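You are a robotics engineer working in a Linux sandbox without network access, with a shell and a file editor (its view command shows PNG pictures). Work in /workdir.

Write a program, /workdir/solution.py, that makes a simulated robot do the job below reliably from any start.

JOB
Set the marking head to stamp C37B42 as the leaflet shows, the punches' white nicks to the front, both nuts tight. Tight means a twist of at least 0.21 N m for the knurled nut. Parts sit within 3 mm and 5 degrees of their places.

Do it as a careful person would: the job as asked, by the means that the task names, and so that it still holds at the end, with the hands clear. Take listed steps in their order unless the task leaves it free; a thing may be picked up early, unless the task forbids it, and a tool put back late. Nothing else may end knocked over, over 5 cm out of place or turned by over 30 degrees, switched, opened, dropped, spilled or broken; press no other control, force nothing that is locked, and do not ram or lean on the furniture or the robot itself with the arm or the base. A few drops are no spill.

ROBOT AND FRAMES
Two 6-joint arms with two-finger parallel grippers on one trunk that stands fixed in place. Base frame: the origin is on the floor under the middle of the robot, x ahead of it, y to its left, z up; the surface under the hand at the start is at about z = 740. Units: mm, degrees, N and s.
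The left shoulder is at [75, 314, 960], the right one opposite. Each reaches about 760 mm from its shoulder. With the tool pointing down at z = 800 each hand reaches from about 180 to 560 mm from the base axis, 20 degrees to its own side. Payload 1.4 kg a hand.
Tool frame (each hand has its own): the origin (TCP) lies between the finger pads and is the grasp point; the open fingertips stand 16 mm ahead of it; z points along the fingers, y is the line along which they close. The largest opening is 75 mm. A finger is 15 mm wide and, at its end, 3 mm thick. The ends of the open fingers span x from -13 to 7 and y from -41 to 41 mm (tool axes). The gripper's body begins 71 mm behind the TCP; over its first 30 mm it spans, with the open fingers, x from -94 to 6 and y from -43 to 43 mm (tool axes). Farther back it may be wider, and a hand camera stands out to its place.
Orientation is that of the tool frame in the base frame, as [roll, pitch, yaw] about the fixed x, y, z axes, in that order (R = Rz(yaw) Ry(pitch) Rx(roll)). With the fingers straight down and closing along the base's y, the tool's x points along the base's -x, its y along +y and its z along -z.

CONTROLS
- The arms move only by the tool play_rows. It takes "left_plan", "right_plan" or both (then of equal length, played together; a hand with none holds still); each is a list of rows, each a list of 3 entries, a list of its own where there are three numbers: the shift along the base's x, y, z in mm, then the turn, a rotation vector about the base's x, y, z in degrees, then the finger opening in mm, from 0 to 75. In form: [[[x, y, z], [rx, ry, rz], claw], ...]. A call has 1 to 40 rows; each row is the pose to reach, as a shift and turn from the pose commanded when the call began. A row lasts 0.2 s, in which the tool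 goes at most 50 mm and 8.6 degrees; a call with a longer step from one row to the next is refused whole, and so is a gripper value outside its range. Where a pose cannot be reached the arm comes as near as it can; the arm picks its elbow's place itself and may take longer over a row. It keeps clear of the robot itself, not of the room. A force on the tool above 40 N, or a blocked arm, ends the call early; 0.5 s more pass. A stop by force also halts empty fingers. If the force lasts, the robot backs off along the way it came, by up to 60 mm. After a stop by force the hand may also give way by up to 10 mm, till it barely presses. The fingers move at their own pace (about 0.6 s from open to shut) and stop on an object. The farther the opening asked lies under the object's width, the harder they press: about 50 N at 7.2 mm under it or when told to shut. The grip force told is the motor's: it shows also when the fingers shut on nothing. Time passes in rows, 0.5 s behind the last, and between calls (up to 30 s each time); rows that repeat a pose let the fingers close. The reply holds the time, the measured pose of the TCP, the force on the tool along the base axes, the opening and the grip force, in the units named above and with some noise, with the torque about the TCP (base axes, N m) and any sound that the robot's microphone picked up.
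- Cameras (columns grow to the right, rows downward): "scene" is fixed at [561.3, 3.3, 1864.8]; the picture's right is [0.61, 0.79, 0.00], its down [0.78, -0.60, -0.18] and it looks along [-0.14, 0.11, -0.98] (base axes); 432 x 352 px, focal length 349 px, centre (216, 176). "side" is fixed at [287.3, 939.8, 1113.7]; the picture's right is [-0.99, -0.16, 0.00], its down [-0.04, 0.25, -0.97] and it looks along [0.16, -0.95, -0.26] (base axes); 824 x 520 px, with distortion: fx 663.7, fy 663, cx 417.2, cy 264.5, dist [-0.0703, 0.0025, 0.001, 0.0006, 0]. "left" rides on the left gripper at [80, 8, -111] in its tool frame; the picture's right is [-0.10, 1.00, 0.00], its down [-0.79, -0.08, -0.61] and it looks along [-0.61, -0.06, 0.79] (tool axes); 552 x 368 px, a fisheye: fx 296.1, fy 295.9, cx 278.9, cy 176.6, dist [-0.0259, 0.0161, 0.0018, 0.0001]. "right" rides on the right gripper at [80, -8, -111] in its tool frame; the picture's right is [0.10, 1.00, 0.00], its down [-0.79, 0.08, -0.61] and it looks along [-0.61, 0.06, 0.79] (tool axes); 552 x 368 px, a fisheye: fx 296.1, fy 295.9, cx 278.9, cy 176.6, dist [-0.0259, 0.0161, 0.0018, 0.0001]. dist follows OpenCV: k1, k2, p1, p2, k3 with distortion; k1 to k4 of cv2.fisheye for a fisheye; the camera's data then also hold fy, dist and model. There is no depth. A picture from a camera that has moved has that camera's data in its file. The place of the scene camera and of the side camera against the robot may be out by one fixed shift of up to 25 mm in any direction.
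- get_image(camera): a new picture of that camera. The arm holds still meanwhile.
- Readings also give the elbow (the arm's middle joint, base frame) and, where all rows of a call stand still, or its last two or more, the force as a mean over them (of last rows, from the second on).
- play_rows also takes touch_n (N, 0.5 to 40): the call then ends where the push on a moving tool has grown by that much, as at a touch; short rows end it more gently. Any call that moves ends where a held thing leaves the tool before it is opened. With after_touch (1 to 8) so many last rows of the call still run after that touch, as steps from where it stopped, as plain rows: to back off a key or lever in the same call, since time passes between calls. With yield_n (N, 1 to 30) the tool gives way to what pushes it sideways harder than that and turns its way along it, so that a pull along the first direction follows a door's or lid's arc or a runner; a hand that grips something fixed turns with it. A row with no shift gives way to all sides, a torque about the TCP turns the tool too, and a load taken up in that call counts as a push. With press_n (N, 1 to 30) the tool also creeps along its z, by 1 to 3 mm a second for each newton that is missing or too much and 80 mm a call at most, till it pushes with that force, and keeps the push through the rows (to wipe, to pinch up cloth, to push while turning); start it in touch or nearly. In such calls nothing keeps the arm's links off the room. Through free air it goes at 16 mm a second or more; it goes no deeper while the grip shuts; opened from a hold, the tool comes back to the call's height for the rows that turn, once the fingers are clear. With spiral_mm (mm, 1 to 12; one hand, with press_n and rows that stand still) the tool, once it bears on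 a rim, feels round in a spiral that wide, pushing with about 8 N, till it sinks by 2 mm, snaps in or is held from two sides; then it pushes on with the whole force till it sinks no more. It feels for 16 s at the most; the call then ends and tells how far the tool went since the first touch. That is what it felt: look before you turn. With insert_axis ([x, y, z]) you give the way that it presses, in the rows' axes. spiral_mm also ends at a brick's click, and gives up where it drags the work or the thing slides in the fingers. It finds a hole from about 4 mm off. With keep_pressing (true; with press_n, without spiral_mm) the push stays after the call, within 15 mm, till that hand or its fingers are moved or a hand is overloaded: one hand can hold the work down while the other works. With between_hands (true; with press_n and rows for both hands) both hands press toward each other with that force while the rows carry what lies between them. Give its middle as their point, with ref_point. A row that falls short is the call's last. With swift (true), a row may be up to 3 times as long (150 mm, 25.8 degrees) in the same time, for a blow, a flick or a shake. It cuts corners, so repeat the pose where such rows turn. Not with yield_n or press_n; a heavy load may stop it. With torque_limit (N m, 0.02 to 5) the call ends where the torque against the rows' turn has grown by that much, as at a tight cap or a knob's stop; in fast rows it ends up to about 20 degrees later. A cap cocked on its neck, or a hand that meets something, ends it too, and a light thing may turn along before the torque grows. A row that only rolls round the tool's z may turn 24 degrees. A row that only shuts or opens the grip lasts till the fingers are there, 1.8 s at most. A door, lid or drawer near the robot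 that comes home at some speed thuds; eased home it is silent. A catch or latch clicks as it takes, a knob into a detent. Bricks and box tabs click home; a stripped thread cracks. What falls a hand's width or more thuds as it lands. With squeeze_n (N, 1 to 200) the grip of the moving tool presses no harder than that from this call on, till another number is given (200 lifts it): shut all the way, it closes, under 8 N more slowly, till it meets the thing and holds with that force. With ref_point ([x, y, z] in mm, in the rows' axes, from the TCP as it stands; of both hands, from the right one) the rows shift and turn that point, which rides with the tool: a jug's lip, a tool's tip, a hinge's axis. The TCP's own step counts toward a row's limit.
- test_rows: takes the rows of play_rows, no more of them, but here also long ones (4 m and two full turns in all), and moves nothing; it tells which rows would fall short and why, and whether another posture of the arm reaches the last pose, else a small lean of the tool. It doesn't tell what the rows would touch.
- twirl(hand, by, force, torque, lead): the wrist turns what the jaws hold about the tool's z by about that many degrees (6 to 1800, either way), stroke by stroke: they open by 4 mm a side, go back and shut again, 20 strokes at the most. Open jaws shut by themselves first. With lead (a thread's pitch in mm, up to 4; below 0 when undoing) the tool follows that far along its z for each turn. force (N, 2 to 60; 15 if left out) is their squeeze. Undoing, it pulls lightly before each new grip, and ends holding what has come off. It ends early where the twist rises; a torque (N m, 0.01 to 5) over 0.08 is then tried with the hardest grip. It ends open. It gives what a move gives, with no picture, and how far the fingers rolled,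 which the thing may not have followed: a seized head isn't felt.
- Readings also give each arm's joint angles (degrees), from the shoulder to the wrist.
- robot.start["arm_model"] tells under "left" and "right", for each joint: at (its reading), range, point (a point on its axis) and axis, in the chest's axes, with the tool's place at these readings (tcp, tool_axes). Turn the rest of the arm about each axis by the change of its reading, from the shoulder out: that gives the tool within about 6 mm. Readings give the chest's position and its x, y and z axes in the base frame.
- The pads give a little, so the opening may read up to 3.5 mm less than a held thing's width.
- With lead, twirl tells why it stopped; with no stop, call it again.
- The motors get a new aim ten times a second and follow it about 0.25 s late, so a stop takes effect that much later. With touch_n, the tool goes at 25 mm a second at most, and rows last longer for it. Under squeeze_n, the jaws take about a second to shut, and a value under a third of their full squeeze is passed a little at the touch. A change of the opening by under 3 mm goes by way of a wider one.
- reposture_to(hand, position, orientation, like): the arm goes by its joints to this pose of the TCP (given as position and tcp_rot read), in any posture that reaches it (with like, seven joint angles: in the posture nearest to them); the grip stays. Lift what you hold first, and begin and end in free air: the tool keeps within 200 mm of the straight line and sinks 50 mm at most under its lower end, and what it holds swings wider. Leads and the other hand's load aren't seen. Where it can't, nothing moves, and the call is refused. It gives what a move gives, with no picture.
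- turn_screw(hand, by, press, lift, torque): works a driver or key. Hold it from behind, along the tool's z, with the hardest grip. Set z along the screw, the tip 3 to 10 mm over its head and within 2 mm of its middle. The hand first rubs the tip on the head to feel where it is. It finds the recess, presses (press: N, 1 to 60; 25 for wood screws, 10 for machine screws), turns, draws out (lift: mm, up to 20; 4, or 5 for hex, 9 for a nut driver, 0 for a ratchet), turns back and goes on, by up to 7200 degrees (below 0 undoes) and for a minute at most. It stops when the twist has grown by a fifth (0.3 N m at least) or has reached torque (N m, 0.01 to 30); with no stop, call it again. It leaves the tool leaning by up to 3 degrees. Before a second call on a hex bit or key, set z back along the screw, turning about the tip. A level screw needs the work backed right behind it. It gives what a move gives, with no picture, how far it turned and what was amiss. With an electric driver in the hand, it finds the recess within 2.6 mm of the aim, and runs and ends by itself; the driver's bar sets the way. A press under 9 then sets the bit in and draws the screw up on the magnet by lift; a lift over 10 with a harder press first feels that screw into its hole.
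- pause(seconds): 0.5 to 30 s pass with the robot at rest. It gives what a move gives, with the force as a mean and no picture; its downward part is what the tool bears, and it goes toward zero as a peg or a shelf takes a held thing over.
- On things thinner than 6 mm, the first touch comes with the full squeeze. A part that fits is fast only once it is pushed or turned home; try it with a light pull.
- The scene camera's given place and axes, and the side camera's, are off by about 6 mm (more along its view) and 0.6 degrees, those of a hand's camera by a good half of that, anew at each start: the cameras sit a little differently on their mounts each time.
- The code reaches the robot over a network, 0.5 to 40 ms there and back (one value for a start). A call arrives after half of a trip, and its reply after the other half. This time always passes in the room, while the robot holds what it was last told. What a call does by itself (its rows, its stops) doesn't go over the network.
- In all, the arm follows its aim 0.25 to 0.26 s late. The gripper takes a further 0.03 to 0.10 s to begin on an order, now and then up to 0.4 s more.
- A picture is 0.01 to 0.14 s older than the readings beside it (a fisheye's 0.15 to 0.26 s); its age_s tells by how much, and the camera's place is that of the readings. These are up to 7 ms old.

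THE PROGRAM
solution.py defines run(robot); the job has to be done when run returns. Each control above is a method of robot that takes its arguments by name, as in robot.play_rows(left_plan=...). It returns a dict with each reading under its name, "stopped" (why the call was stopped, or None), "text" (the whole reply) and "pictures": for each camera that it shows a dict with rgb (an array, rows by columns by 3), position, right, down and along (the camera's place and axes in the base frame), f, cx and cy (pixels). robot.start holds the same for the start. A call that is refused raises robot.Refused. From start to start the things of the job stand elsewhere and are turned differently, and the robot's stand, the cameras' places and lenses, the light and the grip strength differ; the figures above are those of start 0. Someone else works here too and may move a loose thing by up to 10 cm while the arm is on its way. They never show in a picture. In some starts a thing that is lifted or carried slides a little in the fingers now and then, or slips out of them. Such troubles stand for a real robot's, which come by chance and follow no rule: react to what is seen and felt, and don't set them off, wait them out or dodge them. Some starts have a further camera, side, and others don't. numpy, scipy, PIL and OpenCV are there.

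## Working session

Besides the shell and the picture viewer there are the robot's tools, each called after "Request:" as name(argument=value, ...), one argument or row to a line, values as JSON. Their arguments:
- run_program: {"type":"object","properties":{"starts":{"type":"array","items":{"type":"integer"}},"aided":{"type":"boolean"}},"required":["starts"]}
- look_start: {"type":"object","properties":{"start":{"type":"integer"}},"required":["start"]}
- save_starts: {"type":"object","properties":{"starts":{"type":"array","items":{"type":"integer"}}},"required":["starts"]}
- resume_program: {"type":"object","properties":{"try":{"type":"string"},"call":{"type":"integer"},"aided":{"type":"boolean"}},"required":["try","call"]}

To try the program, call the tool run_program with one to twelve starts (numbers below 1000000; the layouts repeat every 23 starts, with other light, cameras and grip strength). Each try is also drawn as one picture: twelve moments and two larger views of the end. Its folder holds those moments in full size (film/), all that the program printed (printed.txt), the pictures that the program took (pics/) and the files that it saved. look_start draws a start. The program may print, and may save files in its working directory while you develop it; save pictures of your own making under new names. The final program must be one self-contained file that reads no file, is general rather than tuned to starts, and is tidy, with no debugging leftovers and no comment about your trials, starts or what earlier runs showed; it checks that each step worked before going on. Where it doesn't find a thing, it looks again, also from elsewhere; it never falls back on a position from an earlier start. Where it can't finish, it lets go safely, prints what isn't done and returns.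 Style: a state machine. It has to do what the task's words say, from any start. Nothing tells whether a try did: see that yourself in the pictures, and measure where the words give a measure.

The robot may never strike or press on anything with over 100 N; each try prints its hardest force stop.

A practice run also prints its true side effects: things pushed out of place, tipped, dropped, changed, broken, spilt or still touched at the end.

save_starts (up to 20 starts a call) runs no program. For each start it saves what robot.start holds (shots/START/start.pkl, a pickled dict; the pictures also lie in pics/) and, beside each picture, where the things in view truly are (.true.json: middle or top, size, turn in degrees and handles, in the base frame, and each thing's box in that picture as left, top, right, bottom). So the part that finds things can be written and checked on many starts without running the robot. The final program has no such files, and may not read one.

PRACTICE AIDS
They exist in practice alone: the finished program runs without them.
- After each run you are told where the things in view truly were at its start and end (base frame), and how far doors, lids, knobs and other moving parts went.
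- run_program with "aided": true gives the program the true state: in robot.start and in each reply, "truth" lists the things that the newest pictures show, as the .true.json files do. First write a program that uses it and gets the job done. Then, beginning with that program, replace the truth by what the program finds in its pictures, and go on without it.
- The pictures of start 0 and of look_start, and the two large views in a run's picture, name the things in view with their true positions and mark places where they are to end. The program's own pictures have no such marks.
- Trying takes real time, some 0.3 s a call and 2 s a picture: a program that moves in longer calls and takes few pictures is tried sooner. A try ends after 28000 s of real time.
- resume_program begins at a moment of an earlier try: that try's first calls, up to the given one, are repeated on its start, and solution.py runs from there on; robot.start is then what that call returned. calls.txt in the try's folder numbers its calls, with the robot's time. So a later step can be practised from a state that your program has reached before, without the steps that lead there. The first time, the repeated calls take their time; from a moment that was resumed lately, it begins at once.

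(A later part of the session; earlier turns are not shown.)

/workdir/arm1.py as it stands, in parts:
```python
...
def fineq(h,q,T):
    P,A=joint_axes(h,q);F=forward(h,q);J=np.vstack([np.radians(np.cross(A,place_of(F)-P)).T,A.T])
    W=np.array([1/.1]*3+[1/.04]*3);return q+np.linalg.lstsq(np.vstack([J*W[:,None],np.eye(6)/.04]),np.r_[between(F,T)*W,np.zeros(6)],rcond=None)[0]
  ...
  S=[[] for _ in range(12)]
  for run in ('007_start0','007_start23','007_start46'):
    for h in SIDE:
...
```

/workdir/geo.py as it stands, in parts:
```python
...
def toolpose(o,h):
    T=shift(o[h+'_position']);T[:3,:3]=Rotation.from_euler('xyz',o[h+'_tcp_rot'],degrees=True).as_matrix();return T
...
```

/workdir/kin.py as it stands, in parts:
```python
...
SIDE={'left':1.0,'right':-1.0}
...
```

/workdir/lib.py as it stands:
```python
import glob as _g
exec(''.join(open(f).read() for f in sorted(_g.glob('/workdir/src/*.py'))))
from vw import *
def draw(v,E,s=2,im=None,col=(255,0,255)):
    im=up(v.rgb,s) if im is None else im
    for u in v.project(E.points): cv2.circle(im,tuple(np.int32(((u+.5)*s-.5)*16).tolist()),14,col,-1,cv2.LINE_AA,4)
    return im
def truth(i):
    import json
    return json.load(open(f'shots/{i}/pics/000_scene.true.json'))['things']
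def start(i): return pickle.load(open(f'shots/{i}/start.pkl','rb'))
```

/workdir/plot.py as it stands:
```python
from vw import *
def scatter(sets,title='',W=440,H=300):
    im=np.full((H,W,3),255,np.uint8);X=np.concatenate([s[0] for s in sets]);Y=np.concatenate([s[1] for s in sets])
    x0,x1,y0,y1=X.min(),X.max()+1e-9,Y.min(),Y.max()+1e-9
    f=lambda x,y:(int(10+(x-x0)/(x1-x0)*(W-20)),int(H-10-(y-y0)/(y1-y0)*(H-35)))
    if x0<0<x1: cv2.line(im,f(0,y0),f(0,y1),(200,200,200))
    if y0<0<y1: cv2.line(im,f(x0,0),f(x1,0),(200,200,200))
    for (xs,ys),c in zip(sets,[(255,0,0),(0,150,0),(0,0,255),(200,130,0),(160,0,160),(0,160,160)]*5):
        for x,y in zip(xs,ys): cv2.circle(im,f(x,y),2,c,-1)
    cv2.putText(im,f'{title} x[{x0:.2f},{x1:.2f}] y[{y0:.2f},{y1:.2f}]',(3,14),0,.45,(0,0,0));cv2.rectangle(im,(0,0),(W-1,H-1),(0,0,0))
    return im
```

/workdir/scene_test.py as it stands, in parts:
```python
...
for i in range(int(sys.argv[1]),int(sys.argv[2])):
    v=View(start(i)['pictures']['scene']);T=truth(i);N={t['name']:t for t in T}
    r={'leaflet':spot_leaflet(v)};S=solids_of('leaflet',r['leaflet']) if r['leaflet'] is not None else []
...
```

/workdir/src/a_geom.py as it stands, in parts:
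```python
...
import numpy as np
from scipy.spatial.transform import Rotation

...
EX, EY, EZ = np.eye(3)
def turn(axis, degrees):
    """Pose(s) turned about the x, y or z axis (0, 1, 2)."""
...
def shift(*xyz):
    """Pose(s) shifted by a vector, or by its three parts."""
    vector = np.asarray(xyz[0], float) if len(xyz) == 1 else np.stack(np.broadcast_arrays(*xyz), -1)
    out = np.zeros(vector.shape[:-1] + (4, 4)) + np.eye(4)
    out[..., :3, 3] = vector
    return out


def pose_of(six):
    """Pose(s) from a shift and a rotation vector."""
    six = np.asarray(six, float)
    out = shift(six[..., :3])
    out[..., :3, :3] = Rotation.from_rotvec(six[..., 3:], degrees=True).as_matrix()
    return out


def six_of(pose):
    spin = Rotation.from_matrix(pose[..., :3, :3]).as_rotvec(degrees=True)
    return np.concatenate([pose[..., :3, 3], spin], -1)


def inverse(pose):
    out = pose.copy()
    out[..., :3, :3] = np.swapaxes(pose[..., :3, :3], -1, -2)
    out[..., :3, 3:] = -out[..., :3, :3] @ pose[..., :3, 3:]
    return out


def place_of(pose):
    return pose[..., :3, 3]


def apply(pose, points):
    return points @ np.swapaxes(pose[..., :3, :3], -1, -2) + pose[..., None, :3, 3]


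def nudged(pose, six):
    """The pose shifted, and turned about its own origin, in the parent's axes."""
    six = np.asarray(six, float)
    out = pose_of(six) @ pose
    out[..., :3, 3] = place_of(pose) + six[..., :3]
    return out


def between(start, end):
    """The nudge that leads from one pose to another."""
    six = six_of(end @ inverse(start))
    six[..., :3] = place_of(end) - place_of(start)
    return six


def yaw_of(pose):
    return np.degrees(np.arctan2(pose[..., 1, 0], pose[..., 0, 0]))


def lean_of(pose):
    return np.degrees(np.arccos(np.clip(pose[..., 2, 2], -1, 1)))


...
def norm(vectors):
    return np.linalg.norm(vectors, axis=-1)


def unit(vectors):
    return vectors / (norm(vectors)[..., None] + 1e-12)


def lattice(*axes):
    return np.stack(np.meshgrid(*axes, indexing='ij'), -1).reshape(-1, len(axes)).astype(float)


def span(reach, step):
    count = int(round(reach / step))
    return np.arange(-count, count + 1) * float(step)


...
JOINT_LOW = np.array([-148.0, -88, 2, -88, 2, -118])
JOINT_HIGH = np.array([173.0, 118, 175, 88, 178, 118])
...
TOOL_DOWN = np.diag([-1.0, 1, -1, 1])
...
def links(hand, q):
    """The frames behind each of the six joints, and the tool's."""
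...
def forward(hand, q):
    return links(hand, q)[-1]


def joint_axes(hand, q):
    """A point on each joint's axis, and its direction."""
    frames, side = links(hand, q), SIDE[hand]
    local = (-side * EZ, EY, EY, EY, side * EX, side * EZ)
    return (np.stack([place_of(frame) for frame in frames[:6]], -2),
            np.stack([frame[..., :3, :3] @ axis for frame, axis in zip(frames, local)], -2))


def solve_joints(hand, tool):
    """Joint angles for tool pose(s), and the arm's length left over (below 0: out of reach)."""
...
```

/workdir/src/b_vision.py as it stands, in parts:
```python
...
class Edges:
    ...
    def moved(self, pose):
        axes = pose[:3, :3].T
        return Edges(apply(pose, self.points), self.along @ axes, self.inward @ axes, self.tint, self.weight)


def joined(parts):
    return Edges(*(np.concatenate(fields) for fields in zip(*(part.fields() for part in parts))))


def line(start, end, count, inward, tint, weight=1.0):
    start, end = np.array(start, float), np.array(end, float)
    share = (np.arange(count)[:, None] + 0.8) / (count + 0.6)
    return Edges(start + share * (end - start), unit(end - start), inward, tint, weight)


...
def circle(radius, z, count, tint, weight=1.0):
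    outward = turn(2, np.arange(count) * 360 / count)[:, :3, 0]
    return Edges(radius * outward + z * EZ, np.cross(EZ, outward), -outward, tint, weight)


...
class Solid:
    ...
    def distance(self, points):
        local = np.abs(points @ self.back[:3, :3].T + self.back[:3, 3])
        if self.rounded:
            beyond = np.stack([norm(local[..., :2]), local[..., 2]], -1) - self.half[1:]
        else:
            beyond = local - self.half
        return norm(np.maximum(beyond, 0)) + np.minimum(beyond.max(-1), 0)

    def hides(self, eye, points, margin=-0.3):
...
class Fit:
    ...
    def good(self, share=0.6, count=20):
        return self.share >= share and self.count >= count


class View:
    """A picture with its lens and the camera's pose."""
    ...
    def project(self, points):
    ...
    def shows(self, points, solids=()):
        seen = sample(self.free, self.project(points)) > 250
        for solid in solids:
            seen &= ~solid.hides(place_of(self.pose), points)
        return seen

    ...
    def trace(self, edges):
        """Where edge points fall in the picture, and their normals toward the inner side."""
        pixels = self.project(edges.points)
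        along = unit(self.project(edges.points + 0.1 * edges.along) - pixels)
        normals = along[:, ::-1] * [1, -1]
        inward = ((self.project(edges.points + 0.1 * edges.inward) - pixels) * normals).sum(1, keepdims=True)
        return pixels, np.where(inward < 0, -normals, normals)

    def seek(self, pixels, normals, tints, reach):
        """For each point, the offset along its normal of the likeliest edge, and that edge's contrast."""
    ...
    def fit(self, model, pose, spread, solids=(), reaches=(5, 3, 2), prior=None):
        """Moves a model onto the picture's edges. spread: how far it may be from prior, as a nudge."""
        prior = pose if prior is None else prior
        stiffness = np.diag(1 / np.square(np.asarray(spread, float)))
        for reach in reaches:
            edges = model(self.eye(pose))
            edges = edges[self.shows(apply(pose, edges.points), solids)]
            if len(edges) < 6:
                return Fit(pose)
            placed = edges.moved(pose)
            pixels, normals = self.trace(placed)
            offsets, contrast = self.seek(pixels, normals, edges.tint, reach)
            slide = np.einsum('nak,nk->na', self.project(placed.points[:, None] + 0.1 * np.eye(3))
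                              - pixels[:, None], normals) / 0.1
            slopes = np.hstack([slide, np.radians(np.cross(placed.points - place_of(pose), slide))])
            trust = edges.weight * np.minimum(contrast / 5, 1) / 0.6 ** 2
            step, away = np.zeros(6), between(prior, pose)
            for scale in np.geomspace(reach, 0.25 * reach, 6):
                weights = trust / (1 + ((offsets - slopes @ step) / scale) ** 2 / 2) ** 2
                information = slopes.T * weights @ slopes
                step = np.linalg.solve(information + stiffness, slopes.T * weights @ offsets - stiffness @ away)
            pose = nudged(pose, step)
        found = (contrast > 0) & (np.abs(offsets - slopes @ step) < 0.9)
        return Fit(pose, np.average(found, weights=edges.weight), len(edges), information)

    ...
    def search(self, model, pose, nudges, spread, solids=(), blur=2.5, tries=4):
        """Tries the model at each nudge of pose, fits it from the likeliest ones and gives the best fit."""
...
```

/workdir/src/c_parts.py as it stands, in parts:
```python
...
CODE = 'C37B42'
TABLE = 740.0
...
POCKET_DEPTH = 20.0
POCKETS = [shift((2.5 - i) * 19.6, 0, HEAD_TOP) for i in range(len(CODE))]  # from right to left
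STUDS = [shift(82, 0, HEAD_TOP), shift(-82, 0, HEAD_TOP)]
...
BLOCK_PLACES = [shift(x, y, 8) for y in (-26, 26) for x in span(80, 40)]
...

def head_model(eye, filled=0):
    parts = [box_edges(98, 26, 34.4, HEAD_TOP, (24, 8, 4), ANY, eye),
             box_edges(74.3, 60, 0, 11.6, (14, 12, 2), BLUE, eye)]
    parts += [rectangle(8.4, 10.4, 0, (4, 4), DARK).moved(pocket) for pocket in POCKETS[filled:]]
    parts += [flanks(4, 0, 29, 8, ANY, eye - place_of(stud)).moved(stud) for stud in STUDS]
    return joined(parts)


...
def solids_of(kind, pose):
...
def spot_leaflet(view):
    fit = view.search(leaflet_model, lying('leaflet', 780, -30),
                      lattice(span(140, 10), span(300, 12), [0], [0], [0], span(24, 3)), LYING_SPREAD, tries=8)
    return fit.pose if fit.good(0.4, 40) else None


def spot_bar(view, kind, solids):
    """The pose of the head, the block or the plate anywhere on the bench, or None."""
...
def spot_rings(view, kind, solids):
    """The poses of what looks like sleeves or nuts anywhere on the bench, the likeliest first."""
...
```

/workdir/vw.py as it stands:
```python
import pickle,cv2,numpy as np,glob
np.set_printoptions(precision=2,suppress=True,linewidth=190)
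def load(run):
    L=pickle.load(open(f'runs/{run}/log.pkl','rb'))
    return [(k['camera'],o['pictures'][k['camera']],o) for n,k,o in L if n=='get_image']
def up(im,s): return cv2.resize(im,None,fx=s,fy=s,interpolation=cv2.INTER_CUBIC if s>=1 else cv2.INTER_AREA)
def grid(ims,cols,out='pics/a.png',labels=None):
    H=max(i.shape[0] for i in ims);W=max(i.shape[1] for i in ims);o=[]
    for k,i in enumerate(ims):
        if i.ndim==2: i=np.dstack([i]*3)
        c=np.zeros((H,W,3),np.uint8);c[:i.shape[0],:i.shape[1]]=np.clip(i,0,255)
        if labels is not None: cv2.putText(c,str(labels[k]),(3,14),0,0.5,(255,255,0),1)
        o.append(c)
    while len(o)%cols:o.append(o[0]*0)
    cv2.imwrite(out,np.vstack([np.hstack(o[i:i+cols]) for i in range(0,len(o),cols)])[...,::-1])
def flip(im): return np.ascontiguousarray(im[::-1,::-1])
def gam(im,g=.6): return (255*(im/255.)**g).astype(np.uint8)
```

```bash
cd /workdir; cat > fing.py <<'E'
from lib import *
NOM={'left':pose_of([80,8,-111,-28.46,-31.36,91.76]),'right':pose_of([80,-8,-111,-30.57,-27.72,81.1])}
V0=np.array([[[5,23.5,-64],[5,23,-48],[6,6.3,-12],[6,2.5,16],[6,0,16],[-9,0,16],[-55,2.5,-40]],[[6,24,-59],[6,23,-52],[6,7,-10],[6,2.5,16],[6,0,16],[-9,0,16],[-55,2.5,-40]]],float)
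X0=np.r_[V0.ravel(),6.5,-62.4]
def model(X,h,gap):
    V=X[:42].reshape(2,7,3);p=[]
    for W,s in zip(V,(SIDE[h],-SIDE[h])):
        W=(W+[0,gap/2,0])*[1,s,1]
        for a,b,n,i in zip(W,W[1:],(3,14,12,2,4,16),(-s*EY,-s*EY,-s*EY,-EZ,s*EY,s*EY)): p.append(line(a,b,n,i,DARK))
    s=SIDE[h]
    if gap>45: p.append(line((X[42],s*(gap/2-31),X[43]),(X[42],s*(gap/2-14),X[43]),10,-EZ,DARK))
    return joined(p)
D=[[h,start(i)['pictures'][h],start(i)[h+'_finger_gap'],(h,i)] for i in range(40) for h in SIDE]
for r,i in(('007_start0',0),('007_start23',23),('007_start46',46)):
    P=load(r);D+=[[h,p,o[h+'_finger_gap'],(h,i)] for h,p,o in P[27:30]+P[63:66]+[P[31],P[67]]]
M={};X=X0.copy()
for h,p,gap,key in D:
    if gap>70:
        v=View(p);v.pose=NOM[h];E=model(X,h,gap);M[key]=v.search(lambda e:E,np.eye(4),lattice(span(9,1.5),span(9,1.5),span(9,3),[0],[0],[0]),[4,4,4,.4,.4,.4],tries=2).pose
keys=list(M);n=len(X)
for it in range(6):
    N=n+6*len(keys);A=np.zeros((N,N));b=np.zeros(N);A[:n,:n]=np.eye(n)/1.5**2;b[:n]=-(X-X0)/1.5**2;sh=[]
    for k,key in enumerate(keys):
        c=place_of(NOM[key[0]]);O=shift(c);w=1/np.array([3,3,3,.3,.3,.3])**2;ix=n+6*k+np.arange(6)
        A[ix,ix]+=w;b[ix]-=w*between(O,M[key]@O)
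    for h,p,gap,key in D:
        v=View(p);v.pose=NOM[h];E=model(X,h,gap).moved(M[key]);u,nn=v.trace(E);off,con=v.seek(u,nn,E.tint,3)
        sl=np.einsum('nak,nk->na',v.project(E.points[:,None]+.1*np.eye(3))-u[:,None],nn)/.1
        J=np.hstack([np.array([((model(X+1e-3*e,h,gap).moved(M[key]).points-E.points)*sl).sum(1)/1e-3 for e in np.eye(n)]).T,sl,np.radians(np.cross(E.points-place_of(M[key]@shift(place_of(NOM[h]))),sl))])
        w=(con>0)/(1+off**2/2)**2/.5**2;ix=np.r_[np.arange(n),n+6*keys.index(key)+np.arange(6)]
        A[np.ix_(ix,ix)]+=J.T*w@J;b[ix]+=J.T*w@off;sh.append([np.mean((con>0)&(abs(off)<.9)),np.median(abs(off))])
    x=np.linalg.solve(A,b);X+=x[:n]
    for k,key in enumerate(keys):
        O=shift(place_of(NOM[key[0]]));M[key]=nudged(M[key]@O,x[n+6*k:][:6])@inverse(O)
    print(np.mean(sh,0),np.min(sh,0))
print(X[:42].reshape(2,7,3).round(1).tolist(),X[42:])
for h in SIDE:
    E=np.array([between(NOM[h],inverse(M[k])@NOM[h]) for k in keys if k[0]==h]);print(E.mean(0),E.std(0),abs(E).max(0))
    for i in(0,23,46): print(between(NOM[h],inverse(M[h,i])@NOM[h]))
E
python fing.py | tail -11
cat > t.py <<'E'
from arm1 import *
X=[];Y=[]
for run in('007_start0','007_start23','005_start1'):
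  L=pickle.load(open(f'runs/{run}/log.pkl','rb'))
  for i,(nm,k,o) in enumerate(L):
    if nm=='reposture_to' and k['hand']=='left':
        C=shift(k['position']);C[:3,:3]=Rotation.from_euler('xyz',k['orientation'],degrees=True).as_matrix()
    if 'left_plan' in k:
        r=k['left_plan'][-1];C=nudged(C,r[0]+r[1]);T=toolpose(o,'left');q=fineq('left',np.delete(o['left_joint angles'],2),T)
        P,A=joint_axes('left',q);t=np.cross(A,place_of(T)-P)@o['left_force']/1000+A@o['left_wrist_torque']
        d=q-solve_joints('left',C)[0];X.append(d);Y.append(t)
        if abs(d).max()>4: print(d,t,t/np.radians(d))
X=np.radians(X);Y=np.array(Y);s=abs(X).max(1)<.05;X=X[s]-X[s].mean(0);Y=Y[s];k=(X*Y).sum(0)/(X*X).sum(0);print(k,(Y-X*k).std(0))
E
python t.py
```

```text
[0.94 0.12] [0.62 0.05]
[0.95 0.12] [0.74 0.06]
[[[3.1, 25.5, -63.4], [5.6, 23.7, -49.5], [5.9, 7.7, -11.4], [5.6, 2.9, 16.3], [4.4, 0.3, 17.2], [-8.8, -0.2, 13.3], [-55.3, 2.4, -39.8]], [[5.6, 25.4, -58.9], [5.9, 25.1, -53.3], [5.8, 7.6, -11.3], [5.5, 2.8, 16.5], [4.4, 0.2, 17.0], [-7.9, -0.3, 14.5], [-54.9, 2.2, -40.1]]] [  7.76 -64.29]
[ 0.73 -0.18 -0.53 -0.08 -0.03 -0.01] [2.65 1.94 3.84 0.21 0.2  0.15] [6.63 3.88 8.03 0.56 0.49 0.35]
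[-0.38  1.11 -4.9   0.24  0.19 -0.27]
[ 1.18  1.81  2.48 -0.23 -0.36 -0.02]
[ 3.47 -0.6  -5.5   0.11 -0.14  0.21]
[-0.36 -0.13  1.09 -0.09  0.04  0.01] [2.88 1.75 2.76 0.2  0.19 0.18] [6.42 4.17 7.59 0.41 0.46 0.51]
[ 0.88 -1.28 -2.97 -0.19  0.27 -0.12]
[ 1.61 -1.24  0.04  0.05  0.01 -0.03]
[-4.81  2.01  5.06  0.12  0.23  0.09]
[  6.58   2.14   0.17  -7.55 -14.94   5.29] [ 9.1   1.89 -1.11 -2.02 -2.61  0.99] [  79.27   50.61 -367.07   15.33   10.01   10.7 ]
[  5.69   1.02   0.03  -3.22 -17.16   4.72] [ 8.07  1.54 -0.16 -0.59 -2.71  0.8 ] [  81.22   86.28 -278.13   10.56    9.07    9.68]
[  6.65   2.06   0.22  -7.44 -14.85   5.17] [ 9.24  2.06 -0.83 -1.82 -2.66  0.99] [  79.69   57.22 -214.45   13.99   10.25   10.93]
[  5.83   0.98  -0.14  -2.77 -16.73   4.6 ] [ 7.89  1.2  -0.38 -0.71 -2.72  0.75] [ 77.52  70.18 159.84  14.73   9.3    9.29]
[ 43.1  -13.35  49.27 -16.48 -11.38  10.82] [0.28 0.54 1.04 0.84 0.09 0.08]
```

```bash
cd /workdir; cat > src/d_arm.py <<'E'
# ---------------------------------------------------------------- the hands

WIDE_OPEN = 75.0
FINGER_HEEL = np.array([6, 0, 16.5])  # the fingertip's corner on the camera's side
# The fingers' outlines as the hand camera sees them, from the root over the tip; y counts from the pad.
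FINGER_OUTLINES = np.array([
    [[3.1, 25.5, -63.4], [5.6, 23.7, -49.5], [5.9, 7.7, -11.4], [5.6, 2.9, 16.3],
     [4.4, 0.3, 17.2], [-8.8, -0.2, 13.3], [-55.3, 2.4, -39.8]],
    [[5.6, 25.4, -58.9], [5.9, 25.1, -53.3], [5.8, 7.6, -11.3], [5.5, 2.8, 16.5],
     [4.4, 0.2, 17.0], [-7.9, -0.3, 14.5], [-54.9, 2.2, -40.1]]])


def finger_outlines(hand, gap):
    for outline, s in zip(FINGER_OUTLINES, (SIDE[hand], -SIDE[hand])):
        yield s, (outline + gap / 2 * EY) * [1, s, 1]


def finger_edges(hand, gap):
    side = SIDE[hand]
    parts = [line((7.8, side * (gap / 2 - 31), -64.3), (7.8, side * (gap / 2 - 14), -64.3), 10, -EZ, DARK)]
    for s, corners in finger_outlines(hand, gap):
        inward = (-s * EY, -s * EY, -s * EY, -EZ, s * EY, s * EY)
        parts += [line(*piece, DARK) for piece in zip(corners, corners[1:], (3, 14, 12, 2, 4, 16), inward)]
    return joined(parts)


def hand_points(gap):
    """Points on the fingers, the gripper's body, the wrist and the camera, in the tool's frame."""
    points = []
    for z in (16.5, 13, 9, 4, -2, -10, -20, -30, -40, -50, -60, -70):
        front = np.interp(z, (-60, -42, 16.5), (-94, -57, -8))
        thick = np.interp(z, (-50, -11.4, 16.5), (25, 7.7, 3))
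        across = np.array([-gap / 2 - thick, -gap / 2, gap / 2, gap / 2 + thick])
        points.append(lattice(np.linspace(front, 6, 5), across, [z]))
    points.append(lattice(np.linspace(-94, 6, 6), span(43, 21.5), [-72, -100]))
    points.append(lattice([-100, -44, -8], [-40, 0, 40], [-140, -190]))
    points.append(lattice(np.linspace(0, 70, 8), [-12, 0, 12], [-112]))
    points.append(apply(shift(88, 0, -120) @ turn(1, -37), lattice(span(13, 13), span(26, 8.7), span(13, 13))))
    return np.vstack(points)


def grasp(heel, yaw, lean):
    """The tool's pose in a part's frame: leaning back about the closing line, its lowest point as high as heel."""
    behind = -7.5 * np.cos(np.radians(1.5 * np.asarray(lean)))
    return shift(heel) @ turn(2, 90 + np.asarray(yaw)) @ shift(behind, 0, 0) @ turn(1, -lean) @ TOOL_DOWN @ shift(-FINGER_HEEL)


def clearance(tools, points, solids):
    """For each tool pose, the least distance of its points from the bench and the solids."""
    placed = apply(tools, points)
    least = placed[..., 2].min(-1) - TABLE
    middles = apply(tools, np.array([[0, 0, -80.0]]))
    for solid in solids:
        if solid.distance(middles).min() < 260:
            least = np.minimum(least, solid.distance(placed).min(-1))
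    return least


# ----------------------------------------------------------------- the arms

STIFFNESS = np.radians([80, 80, 80, 10, 10, 10])  # N m per degree between command and reading
FLEX = np.array([0.09, 0.05, 0.09, 0.4, 0.4, 0.4])  # degrees per N m between reading and link
STICTION = np.array([0.3, 0.8, -0.6, 0.45, 0.5, 0.4])  # degrees of command that friction swallows
LINK_MASSES = ((1, 1.2, (0, 0, 130)), (2, 0.85, (120, 0, 50)), (3, 0.45, (50, 0, -55)),
               (4, 0.35, (0, 0, 0)), (6, 0.7, (-40, 0, -95)))
SETTLING = (2.2, 1.8, 1.4, 1.1, 0.8, 0.5, 0.0)


class Trouble(Exception):
    """A step went wrong."""


class Arm:
    """One soft arm. Its commands carry a small tremor that keeps the joints from sticking."""

    def __init__(self, robot, hand):
        self.robot, self.hand = robot, hand
        self.offsets = np.zeros(6)  # link angles less readings, found with the camera
        self.lead = np.zeros(6)  # commands less readings at rest
        self.mount = None  # the camera in the tool's frame
        self.held, self.grip = None, None  # the held thing, and its pose in the tool's frame
        self.weight, self.weight_at = 0.0, np.zeros(3)
        self.opening = WIDE_OPEN
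        self.read(robot.start)
        self.command, self.command_known = self.reading, False
        self.aim, self.effort = self.q, np.zeros(6)

    def read(self, reply):
        """Takes the readings; the tool's pose refines the coarser joint angles."""
        hand = self.hand
        self.gap = reply[f'{hand}_finger_gap']
        self.reading = shift(reply[f'{hand}_position'])
        self.reading[:3, :3] = Rotation.from_euler('xyz', reply[f'{hand}_tcp_rot'], degrees=True).as_matrix()
        q = np.delete(reply[f'{hand}_joint angles'], 2)
        tool, (points, axes) = forward(hand, q), joint_axes(hand, q)
        slopes = np.hstack([0.4 * np.radians(np.cross(axes, place_of(tool) - points)), axes, np.eye(6)]).T
        misfit = np.r_[between(tool, self.reading) * [0.4, 0.4, 0.4, 1, 1, 1], np.zeros(6)]
        self.q = q + np.linalg.lstsq(slopes, misfit, rcond=None)[0]

    def torques(self, q, force, at):
        """Joint torques of a force at a point given in the tool's frame."""
        points, axes = joint_axes(self.hand, q)
        levers = np.cross(axes, apply(forward(self.hand, q), np.array([at], float)) - points) / 1000
        return (levers * np.asarray(force)[..., None, :]).sum(-1)

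    def bending(self, q):
        """How far the links stand from the readings."""
        frames, (points, axes) = links(self.hand, q), joint_axes(self.hand, q)
        torque = self.torques(q, -self.weight * EZ, self.weight_at)
        for link, mass, centre in LINK_MASSES:
            levers = np.cross(axes, apply(frames[link], np.array([centre], float)) - points) / 1000
            torque[..., :link + 1] -= 9.81 * mass * levers[..., :link + 1, 2]
        return self.offsets + FLEX * torque

    def tool_at(self, q):
        return forward(self.hand, q + self.bending(q))

    def tool(self):
        return self.tool_at(self.q)

    def part(self):
        return self.tool() @ self.grip

    def joints_for(self, tools):
        q = solve_joints(self.hand, tools)[0]
        return q - self.bending(q - self.offsets)

    def room(self, tools):
        """Degrees left to the nearest joint limit or to a straight elbow."""
        q, spare = solve_joints(self.hand, tools)
        q = q - self.offsets
        return np.minimum(np.minimum(q - JOINT_LOW, JOINT_HIGH - q).min(-1), q[..., 2] - 21 + np.minimum(spare, 0))

    def take_command(self):
        """Makes the commanded pose known, by naming it outright. Needs free air."""
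        if not self.command_known:
            pose = forward(self.hand, self.aim + self.lead + self.effort)
            angles = Rotation.from_matrix(pose[:3, :3]).as_euler('xyz', degrees=True)
            self.read(self.robot.reposture_to(hand=self.hand, position=place_of(pose).tolist(), orientation=angles.tolist(),
                                              like=np.insert(self.q, 2, 0).tolist()))
            self.command, self.command_known = pose, True

    def play(self, path, tremor=0.0, torque=0.0, opening=None):
        """Follows joint angles, a row each, bearing the load and exerting the joint torques."""
        path = np.asarray(path)
        efforts = (self.torques(path, self.weight * EZ, self.weight_at) + torque) / STIFFNESS
        swing = (np.asarray(tremor) * (-1.0) ** np.arange(len(path), 0, -1))[:, None] * STICTION
        poses = forward(self.hand, np.clip(path + self.lead + efforts - swing, JOINT_LOW + 1, JOINT_HIGH - 1))
        openings = np.broadcast_to(self.opening if opening is None else opening, len(path))
        self.aim, self.effort, self.opening = path[-1], efforts[-1], float(openings[-1])
        for first in range(0, len(poses), 40):
            piece = poses[first:first + 40]
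            rows = [[step[:3].tolist(), step[3:].tolist(), float(gap)]
                    for step, gap in zip(between(self.command, piece), openings[first:])]
            reply = self.robot.play_rows(**{f'{self.hand}_plan': rows})
            self.read(reply)
            self.command = piece[-1]
            if reply['stopped'] or 'out of reach' in reply['text']:
                self.command, self.command_known = self.reading, False
                self.aim, self.effort = self.q, np.zeros(6)
                raise Trouble(f"the {self.hand} arm stopped: {reply['stopped'] or 'out of reach'}")

    def line_to(self, tool, step):
        """Joint angles along the straight way from the present aim to a tool pose."""
        if self.room(tool) < 1.5:
            raise Trouble(f'the {self.hand} arm cannot reach')
        start = self.tool_at(self.aim)
        way = between(start, tool)
        count = int(max(norm(way[:3]) / step, norm(way[3:]) / min(step, 5.0)) + 1)
        return self.joints_for(nudged(start, np.arange(1, count + 1)[:, None] / count * way))

    def glide(self, tool, step=6.0, tremor=1.0):
        """Goes straight to a tool pose and comes to rest there."""
        path = self.line_to(tool, step)
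        self.play(np.vstack([path] + [path[-1]] * 4), tremor * np.r_[np.ones(len(path)), 1.2, 0.9, 0.6, 0])

    def miss(self):
        """The way from the aim to the tool's place."""
        return place_of(self.tool()) - place_of(self.tool_at(self.aim))

    def settle(self, tool, within=1.0, tries=3):
        """Goes straight to a tool pose in free air, and corrects the command till the tool is there."""
        for _ in range(tries):
            path = self.line_to(tool, 8.0)[:-1]
            self.play(np.vstack([path] + [self.joints_for(tool)] * len(SETTLING)), np.r_[np.ones(len(path)), SETTLING])
            miss = self.miss()
            self.lead += (0.7 if norm(miss) > 3 else 0.3) * np.clip(self.aim - self.q, -1, 1)
            if norm(miss * [1, 1, 0.6]) < within:
                return

    def set_fingers(self, opening, rows=3):
        self.play([self.aim] * rows, opening=opening)

    def carry(self, path, opening=None):
        """Follows joint waypoints, starting and stopping gently."""
        fine = np.vstack([np.linspace(a, b, 20) for a, b in zip(path, path[1:])])
        tools = forward(self.hand, fine)
        steps = between(tools[:-1], tools[1:])
        rows = np.r_[0, np.cumsum(np.maximum(norm(steps[:, :3]) / 36, norm(steps[:, 3:]) / 7.5) + 1e-6)]
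        share = np.linspace(0, 1, int(1.35 * rows[-1]) + 3)[1:]
        eased = rows[-1] * (share - 0.05 * np.sin(2 * np.pi * share))
        self.play(np.transpose([np.interp(eased, rows, angles) for angles in fine.T]), opening=opening)

    def picture(self):
        """The hand camera's view, without the gripper."""
        view = View(self.robot.get_image(camera=self.hand)['pictures'][self.hand])
        if self.mount is None:
            self.find_mount(view)
        view.pose = self.mount
        covered = np.zeros_like(view.free)
        shapes = [np.vstack([corners, [[-94, corners[-1, 1], -62], [6, corners[-1, 1], -66]]])
                  for _, corners in finger_outlines(self.hand, self.gap)]
        for shape in shapes + [lattice([-94, 8], span(60, 15), [-62, -140])]:
            cv2.fillConvexPoly(covered, cv2.convexHull(np.int32(view.project(shape) + 0.5)), 255)
        view.free[cv2.dilate(covered, np.ones((7, 7))) > 0] = 0
        view.pose = self.tool() @ self.mount
        return view

    def find_mount(self, view):
        """Finds how the camera sits on the hand, from the open fingers' outline."""
        view.pose = inverse(self.reading) @ view.pose
        lens = shift(place_of(view.pose))
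        edges = finger_edges(self.hand, self.gap).moved(inverse(lens))
        fit = view.search(lambda eye: edges, lens, lattice(span(12, 1.5), span(9, 1.5), span(12, 3), [0], [0], [0]),
                          (4, 4, 4, 0.15, 0.15, 0.15))
        if not fit.good(0.7):
            raise Trouble(f'the {self.hand} camera does not show its fingers')
        self.mount = lens @ inverse(fit.pose) @ view.pose


E
cat > src/e_cell.py <<'E'
# -------------------------------------------------------------- the work cell

RAISING = np.array([0, -1, 0.35, 0, 0, 0])  # joint motion that lifts the hand
PARKED = np.array([-45.0, 0, 102, 76, 90, -45])
LOOSE = (6, 6, 6, 2, 2, 2)
CLOSE = (2.5, 2.5, 2, 0.4, 0.4, 0.5)


class Thing:
    def __init__(self, kind, pose, name=None):
        self.kind, self.pose, self.name = kind, pose, name or kind
        self.seat = None  # its pose in the head's frame, once it is fitted

    def solids(self):
        return solids_of(self.kind, self.pose)


class Cell:
    """The two arms, and what is known of the things on the bench."""

    def __init__(self, robot):
        self.robot = robot
        self.arms = [Arm(robot, hand) for hand in SIDE]
        self.things = []
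        self.head = None
        self.sightings = []

    def all(self, kind):
        return [thing for thing in self.things if thing.kind == kind]

    def solids(self, *but):
        but += tuple(arm.held for arm in self.arms)
        return [solid for thing in self.things if thing not in but for solid in thing.solids()]

    def move_head(self, pose):
        self.head.pose = pose
        for thing in self.things:
            if thing.seat is not None:
                thing.pose = pose @ thing.seat

    # ---- moving about

    def body(self, arm, gap):
        """Points on the hand and on what it holds."""
        points = [hand_points(gap)]
        if arm.held:
            for solid in solids_of(arm.held.kind, arm.grip):
                points.append(apply(solid.pose, lattice(*(np.linspace(-h, h, int(h / 5) + 2) for h in solid.half))))
        return np.vstack(points)

    def route(self, arm, goal, opening):
        """Joint waypoints to the goal, lifted as far as is needed to pass everything."""
        body, solids = np.vstack([self.body(arm, arm.gap), hand_points(opening)]), self.solids()
        ends = arm.tool_at(np.array([arm.aim, goal]))
        at_ends = clearance(ends, body, solids)
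        for up, down in sorted(itertools.product((0, 5, 10, 17), repeat=2), key=sum):
            path = [arm.aim, arm.aim + up * RAISING, goal + down * RAISING, goal]
            tools = arm.tool_at(np.vstack([np.linspace(a, b, int(np.abs(b - a).max() / 2.5) + 2)
                                           for a, b in zip(path, path[1:])]))
            gone = norm(place_of(tools)[:, None] - place_of(ends))
            if (clearance(tools, body, solids) >= np.minimum((at_ends - 2 + 0.25 * gone).min(1), 28)).all():
                return path
        raise Trouble(f'no free way for the {arm.hand} hand')

    def travel(self, arm, goal, opening=None):
        """Takes an arm to joint angles; the other arm makes room first."""
        if goal is not PARKED:
            self.park(next(other for other in self.arms if other is not arm))
        arm.carry(self.route(arm, goal, arm.gap if opening is None else opening), opening)
        if norm(arm.miss()) > 30:
            raise Trouble(f'the {arm.hand} hand is held back')
        arm.take_command()

    def park(self, arm):
        if np.abs(arm.aim - PARKED).max() > 0.5:
            self.travel(arm, PARKED, None if arm.held else WIDE_OPEN)

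    def reach(self, arm, tool, opening=None):
        self.travel(arm, arm.joints_for(tool), opening)
        arm.settle(tool, within=3.0)

    def viewpoints(self, point, margin, arms=None):
        """Arms and tool poses that show a point beyond the fingertips, from a few different sides."""
        yaw, lean, far = lattice(span(70, 10), np.arange(0, 56, 5), (190, 220, 260, 320)).T
        aimed = [80, 0, -111] + far[:, None] * unit(np.array([-0.34, 0, 0.94]))
        tools = shift(point) @ turn(2, yaw) @ turn(1, -lean) @ TOOL_DOWN @ shift(-aimed)
        cost = lean + 0.15 * np.abs(yaw) + 0.15 * far
        options = sorted(((cost[i], i, arm) for arm in arms or self.arms for i in np.flatnonzero(arm.room(tools) > 6)),
                         key=lambda option: option[:2])
        body, used = hand_points(WIDE_OPEN), []
        for _, i, arm in options:
            if (all(abs(yaw[i] - other) >= 30 for other in used)
                    and clearance(tools[i], body, self.solids()) > margin):
                used.append(yaw[i])
                yield arm, tools[i]

    # ---- looking and calibrating

    def head_model(self, eye):
        return head_model(eye, sum(punch.seat is not None for punch in self.all('punch')))

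    def screens(self, arm, *but):
        """What may hide an edge from an arm's camera."""
        held = solids_of(arm.held.kind, arm.part()) if arm.held and arm.held not in but else []
        return self.solids(*but) + held

    def sight_head(self, arm, view, unsure=6.0):
        """Finds the head in a view and learns from it; False if it is not seen."""
        solids = self.screens(arm, self.head)
        fit = view.fit(self.head_model, self.head.pose, CLOSE, solids) if unsure < 10 else Fit(None)
        if not fit.good(0.75, 40):
            nudges = lattice(span(unsure + 4, 4), span(unsure + 4, 4), span(min(unsure, 12), 6), [0], [0], span(4, 4))
            fit = view.search(self.head_model, self.head.pose, nudges, LOOSE, solids, blur=3, tries=6)
            fit = view.fit(self.head_model, fit.pose, LOOSE, solids)
        if not fit.good(0.6, 40) or lean_of(fit.pose) > 12:
            return False
        self.move_head(self.learn(arm, view, fit, TABLE, True))
        return True

    def learn(self, arm, view, fit, height, is_head):
        """Refines the joint offsets with a sighting of a level thing; gives its pose as now reckoned."""
        seen = inverse(view.pose) @ fit.pose
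        doubt = np.array([0.6, 0.6, 0.6, 0.12, 0.12, 0.12] if is_head else [1e5, 1e5, 0.6, 0.15, 0.15, 1e5])
        weight = np.linalg.inv(np.linalg.inv(fit.information + 1e-4 * np.eye(6)) + np.diag(doubt ** 2))
        self.sightings.append((arm, arm.q + arm.bending(arm.q) - arm.offsets,
                               arm.mount @ seen @ shift(0, 0, TABLE - height), np.linalg.cholesky(weight).T))
        self.calibrate()
        view.pose = arm.tool() @ arm.mount
        return view.pose @ seen

    def calibrate(self):
        """Least squares for both arms' joint offsets: the head stands still, and the bench is level."""
        def misfits(x):
            head = shift(x[12], x[13], TABLE + x[14]) @ turn(2, x[15])
            parts = [x[:12] / np.tile([0.5, 0.8, 0.8, 2.5, 2.5, 2.5], 2), x[14:15] / 4]
            for arm, offsets in zip(self.arms, (x[:6], x[6:12])):
                own = [sighting[1:] for sighting in self.sightings if sighting[0] is arm]
                if own:
                    q, seen, weight = map(np.array, zip(*own))
                    misfit = np.einsum('nij,nj->ni', weight, between(head, forward(arm.hand, q + offsets) @ seen))
                    parts.append((misfit / (1 + (norm(misfit)[:, None] / 6) ** 2) ** 0.25).ravel())
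            return np.concatenate(parts)

        x = np.r_[self.arms[0].offsets, self.arms[1].offsets, place_of(self.head.pose)[:2], 0, yaw_of(self.head.pose)]
        x = least_squares(misfits, x, max_nfev=25, ftol=1e-4).x
        self.arms[0].offsets, self.arms[1].offsets = x[:6], x[6:12]


E
python - <<'E'
import re
s=open('/workdir/src/a_geom.py').read()
s=s.replace("from scipy.spatial","from scipy.optimize import least_squares, linear_sum_assignment\nfrom scipy.spatial")
open('/workdir/src/a_geom.py','w').write(s)
s=open('/workdir/src/c_parts.py').read()
s=s.replace("""def head_model(eye, filled=0):""","""def unhidden(edges, kind, eye):
    hidden = [solid.hides(eye, edges.points) for solid in solids_of(kind, np.eye(4))]
    return edges[~np.any(hidden, axis=0)]


def head_model(eye, filled=0):""").replace("""for stud in STUDS]
    return joined(parts)""","""for stud in STUDS]
    return unhidden(joined(parts), 'head', eye)""")
open('/workdir/src/c_parts.py','w').write(s)
E
cat > devtail.py <<'E'

# ======================= development only =======================
import pickle, time, os, copy
np.set_printoptions(precision=2, suppress=True, linewidth=200)
class Tap:
    def __init__(s, robot):
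        s.r = robot; s.start = robot.start; s.Refused = robot.Refused; s.n = 0; s.log = []; s.t = 0; s.pics = 0; s.truth = None
        os.makedirs('v', exist_ok=True)
    def __reduce__(s): return (str, ('tap',))
    def __getattr__(s, name):
        def call(**k):
            o = getattr(s.r, name)(**k); s.n += 1; s.t = o.get('time', s.t); s.truth = o.get('truth')
            e = dict(o)
            if o.get('pictures'):
                e['pictures'] = {c: {a: b for a, b in p.items() if a != 'rgb'} for c, p in o['pictures'].items()}
                for c, p in o['pictures'].items(): cv2.imwrite(f'v/{s.n}.png', p['rgb'][..., ::-1]); s.pics += 1
            s.log.append((s.n, name, k, e)); s.last = o
            return o
        return call
TAP = None; FITS = []
def say(*a): print(f'[{TAP.n} {TAP.t:.0f}s]', *a, flush=True)
_fit, _search = View.fit, View.search
def _note(view, model, f, solids):
    E = model(view.eye(f.pose)).moved(f.pose); E = E[view.shows(E.points, solids)]
    FITS.append((TAP.n, getattr(model, '__name__', '?'), view.pose.copy(), f.pose, f.share, f.count, np.float32(view.project(E.points))))
def fit2(self, model, pose, spread, solids=(), *a, **k):
    f = _fit(self, model, pose, spread, solids, *a, **k)
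    if not getattr(self, 'busy', 0): _note(self, model, f, solids)
    return f
def search2(self, model, pose, nudges, spread, solids=(), *a, **k):
    self.busy = 1; f = _search(self, model, pose, nudges, spread, solids, *a, **k); self.busy = 0; _note(self, model, f, solids); return f
View.fit, View.search = fit2, search2
def run(robot):
    global TAP
    TAP = Tap(robot); t0 = time.time()
    try: dev(TAP)
    finally:
        pickle.dump((TAP.log, FITS), open('log.pkl', 'wb')); say('real', round(time.time() - t0), 'cpu', round(time.process_time()), 'pics', TAP.pics)
E
cat > exp_common.py <<'E'
def setup(robot, hands=(0,)):
    c = Cell(robot)
    for a in c.arms:
        a.picture(); c.park(a)
    v = View(robot.get_image(camera='scene')['pictures']['scene'])
    c.things.append(Thing('leaflet', spot_leaflet(v)))
    for k in ('head', 'block', 'plate'): c.things.append(Thing(k, spot_bar(v, k, c.solids())))
    c.head = c.all('head')[0]; block = c.all('block')[0]
    c.things.append(Thing('rest', c.all('plate')[0].pose @ shift(0, 0, -14)))
    for k in ('sleeve', 'nut'): c.things += [Thing(k, p) for p in spot_rings(v, k, c.solids())[:2]]
    c.things += [Thing('punch', block.pose @ p, n) for p, n in zip(BLOCK_PLACES, '78BCH12345')]
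    first = True
    for h in hands:
        a = c.arms[h]
        for k, (_, tool) in zip(range(2), c.viewpoints(place_of(c.head.pose) + 50 * EZ, 40, [a])):
            c.reach(a, tool); old = c.head.pose
            say('head', c.sight_head(a, a.picture(), 45 if k == 0 else 12), FITS[-1][4:6], six_of(c.head.pose), a.offsets)
            if first:
                for t in c.things:
                    if t is not c.head: t.pose = shift((place_of(c.head.pose) - place_of(old)) * [1, 1, 0]) @ t.pose
            first = False
    return c
E
cat > exp1.py <<'E'
def see_block(c, a):
    block = c.all('block')[0]; v = a.picture()
    f = v.search(block_model, block.pose, lattice(span(15, 3), span(15, 3), [0], [0], [0], span(2, 2)), (6, 6, 3, .7, .7, 3), c.solids(block))
    for p, pl in zip(c.all('punch'), BLOCK_PLACES):
        if p.seat is None: p.pose = f.pose @ pl
    f = v.fit(block_model, f.pose, (6, 6, 3, .7, .7, 3), c.solids(block))
    block.pose = c.learn(a, v, f, TABLE, False)
    for p, pl in zip(c.all('punch'), BLOCK_PLACES):
        if p.seat is None: p.pose = block.pose @ pl
    say('block', round(f.share, 2), f.count, six_of(block.pose @ turn(2, -yaw_of(block.pose))), yaw_of(block.pose).round(2))
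    return v
def dev(robot):
    c = setup(robot); a = c.arms[0]
    for k, ch in enumerate(CODE[:3]):
        p = next(t for t in c.things if t.name == ch)
        for lean in np.arange(10, 60, 2.5):
            G = grasp((0, 0, 27), 0, lean)
            if min(a.room(c.head.pose @ POCKETS[k] @ shift(0, 0, z) @ G) for z in (-12, 30)) > 7 and a.room(shift(0, 0, 40) @ p.pose @ G) > 6: break
        say('lean', lean)
        c.reach(a, shift(0, 0, 35) @ p.pose @ G, 32); see_block(c, a)
        a.settle(shift(0, 0, 22) @ p.pose @ G, 2); a.settle(p.pose @ G); v = see_block(c, a)
        f = v.fit(punch_model, p.pose, (1, 1, .2, 1, 1, 2), c.solids(p), (3, 2, 2)); say('punch', f.share, f.count, six_of(inverse(p.pose) @ f.pose))
        grip = inverse(a.tool()) @ p.pose; say('grip', six_of(G @ grip))
        a.set_fingers(0); say('gap', a.gap, a.miss())
        e = six_of(G @ grip) * [0, 1, 1, 1, 0, 0]; a.held, a.grip = p, inverse(G) @ pose_of(e)
        a.weight, a.weight_at = 1.0, place_of(a.grip @ shift(0, 0, 21))
        a.glide(shift(0, 0, 40) @ p.pose @ G, 4); say('lifted', a.miss(), a.aim - a.q)
        def look():
            v = a.picture(); ok = c.sight_head(a, v); s = FITS[-1][4:6]; P = a.part()
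            f = v.fit(punch_model, P, (1.5, 1.5, 1.5, 2, 2, 2), c.solids(), (4, 3, 2))
            say('look', ok, np.array(s), place_of(c.head.pose), 'punch', round(f.share, 2), f.count, six_of(inverse(P) @ f.pose), 'rel', six_of(inverse(c.head.pose @ POCKETS[k]) @ P))
        over = lambda x, y, z: c.head.pose @ POCKETS[k] @ shift(x, y, z) @ inverse(a.grip)
        rel = lambda: six_of(inverse(c.head.pose @ POCKETS[k]) @ a.part())
        c.reach(a, over(0, 0, 30)); look(); a.settle(over(0, 0, 5)); look()
        for dx, dy in [(0, 0), (0, 0), (0, -1), (0, 1), (1, 0), (-1, 0), (.7, .7), (-.7, .7), (.7, -.7), (-.7, -.7)]:
            a.settle(over(dx, dy, 4), .6); r0 = rel()
            a.glide(over(dx, dy, -6), 1.0, 1.2); say('peck', dx, dy, r0[:3], rel())
            if rel()[2] < -3: break
        look(); a.glide(over(0, 0, -12), 1.0, 1.2); say('deeper', rel())
        a.weight = 0; a.set_fingers(20); a.held = None; a.picture()
        a.glide(shift(0, 0, 30) @ a.tool(), 3); p.seat = POCKETS[k] @ shift(0, 0, -POCKET_DEPTH); c.sight_head(a, a.picture())
        say([(t['name'], t['centre'], t['yaw'], t['tilt']) for t in TAP.truth if t['name'].split()[1] == ['c', 'three', 'seven'][k]])
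E
cat > show.py <<'E'
import sys
from vw import *
def show(run,ns,cols=3,s=1.1,box=None,marks=True,out='pics/a.png',g=.8):
    ims=[];cache={}
    for n in ns:
        r,n=n if isinstance(n,tuple) else (run,n)
        if r not in cache: cache[r]=pickle.load(open(f'runs/{r}/log.pkl','rb'))[1]
        im=gam(up(cv2.imread(f'runs/{r}/v/{n}.png')[...,::-1],s),g).copy()
        last={f[1]:f for f in cache[r] if f[0]==n}
        for f,col in zip(last.values() if marks else[],[(255,0,255),(0,255,0),(0,255,255),(255,255,0),(255,128,0)]*3):
            for u in f[6]: cv2.circle(im,tuple(np.int32(((u+.5)*s-.5)*16).tolist()),12,col,-1,cv2.LINE_AA,4)
        im=flip(im)
        if box: im=im[int(box[1]*s):int(box[3]*s),int(box[0]*s):int(box[2]*s)]
        ims.append(im)
    grid(ims,cols,out,labels=ns)
E
cat src/*.py devtail.py exp_common.py exp1.py > solution.py
```

```text
(no output)
```

Request:
run_program(
  starts=[1],
  aided=true,
)

```text
start 1: the program crashed; ended at 65 s after 40 calls; force stops 0; side effects: none; picture: runs/008_start1/film.png
truly, at the start (base frame, mm): letter c punch middle [556.0, 246.0, 770.0], turned -76.0 degrees; figure three punch middle [596.0, 298.0, 770.0], turned -76.0 degrees; figure seven punch middle [526.0, 363.0, 770.0], turned -76.0 degrees; letter b punch middle [546.0, 285.0, 770.0], turned -76.0 degrees; figure four punch middle [606.0, 259.0, 770.0], turned -76.0 degrees; figure two punch middle [587.0, 337.0, 770.0], turned -76.0 degrees; stripper plate middle [587.0, -274.0, 758.0], turned -89.0 degrees; buffer sleeve middle [400.0, -330.0, 748.0], turned -73.0 degrees; buffer sleeve middle [490.0, -121.0, 748.0], turned 62.0 degrees; knurled nut middle [423.0, -269.0, 747.0], turned 51.0 degrees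; knurled nut middle [496.0, -240.0, 747.0], turned -66.0 degrees; figure eight punch middle [536.0, 324.0, 770.0], turned -76.0 degrees; figure one punch middle [577.0, 375.0, 770.0], turned -76.0 degrees; plate rest middle [587.0, -274.0, 747.0], turned -89.0 degrees; type block middle [571.0, 292.0, 750.0], turned -76.0 degrees
truly, at the end (base frame, mm): letter c punch middle [505.0, -49.0, 808.0], turned -90.0 degrees; figure three punch middle [596.0, 298.0, 770.0], turned -76.0 degrees; figure seven punch middle [526.0, 363.0, 770.0], turned -76.0 degrees; letter b punch middle [546.0, 285.0, 770.0], turned -76.0 degrees; figure four punch middle [606.0, 259.0, 770.0], turned -76.0 degrees; figure two punch middle [587.0, 337.0, 770.0], turned -76.0 degrees; stripper plate middle [587.0, -274.0, 758.0], turned -89.0 degrees; buffer sleeve middle [400.0, -330.0, 748.0], turned -73.0 degrees; buffer sleeve middle [490.0, -121.0, 748.0], turned 62.0 degrees; knurled nut middle [423.0, -269.0, 747.0], turned 51.0 degrees; knurled nut middle [496.0, -240.0, 747.0], turned -66.0 degrees; plate rest middle [587.0, -274.0, 747.0], turned -89.0 degrees; letter h punch middle [565.0, 208.0, 770.0], turned -76.0 degrees; leaflet middle [795.0, -110.0, 873.0], turned -95.0 degrees; figure five punch middle [616.0, 220.0, 770.0], turned -76.0 degrees; type block middle [571.0, 292.0, 750.0], turned -76.0 degrees
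[10 13s] head True (np.float64(0.9114470842332614), 248) [501.41  -1.14 738.39   0.    -0.01 -91.38] [-0.   -0.46 -0.23  0.44  0.24 -0.15]
[13 17s] head True (np.float64(0.9252336448598131), 229) [501.95  -0.15 738.39  -0.1    0.01 -90.51] [ 0.   -0.47 -0.2   0.52  0.52  0.73]
[13 17s] lean 27.5
[17 24s] block 0.95 147 [567.12 292.64 737.62   0.17   0.2    0.  ] -74.93
[21 31s] block 0.89 129 [567.4  293.15 737.33   0.16   0.18   0.  ] -74.36
[21 31s] punch 0.7 30 [ 0.05 -0.28 -0.02  0.29 -0.49  0.04]
[21 31s] grip [-0.91  0.75 -0.09 -0.01  0.28  0.19]
[22 32s] gap 15.2 [-0.23 -0.28  0.14]
[23 36s] lifted [-0.85 -0.39 -4.38] [-0.07 -0.52 -0.07  0.21  0.03  0.27]
[26 42s] look True [  0.95 215.  ] [502.02  -0.95 738.16] punch 1.0 31 [-0.26  1.33  0.24  1.99  0.12 -0.4 ] rel [ 1.37 -0.87 31.03  0.25  0.25 -1.7 ]
[30 48s] look True [  0.96 216.  ] [501.5   -1.64 738.12] punch 0.87 31 [-0.12  0.47  0.09  0.85 -0.38 -0.11] rel [-1.18  0.4   3.68 -0.07  0.17 -0.08]
[34 58s] peck 0 0 [1.01 0.16 6.88] [ 0.99  0.08 -7.85  0.16 -0.06 -0.1 ]
[35 58s] look True [  0.98 215.  ] [500.95  -1.86 738.35] punch 1.0 19 [-0.25  0.14 -0.09  0.17  0.18 -0.37] rel [ 0.6   0.88 -6.76  0.24 -0.16 -0.09]
[36 61s] deeper [  0.3    1.26 -14.54   0.14   0.18  -0.02]
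[40 65s] real 57 cpu 3 pics 12
Traceback (most recent call last):
  File "solution.py", line 1036, in run
    try: dev(TAP)
         ~~~^^^^^
  File "solution.py", line 1102, in dev
    say([(t['name'], t['centre'], t['yaw'], t['tilt']) for t in TAP.truth if t['name'].split()[1] == ['c', 'three', 'seven'][k]])
                                                                             ~~~~~~~~~~~~~~~~~^^^
IndexError: list index out of range
```

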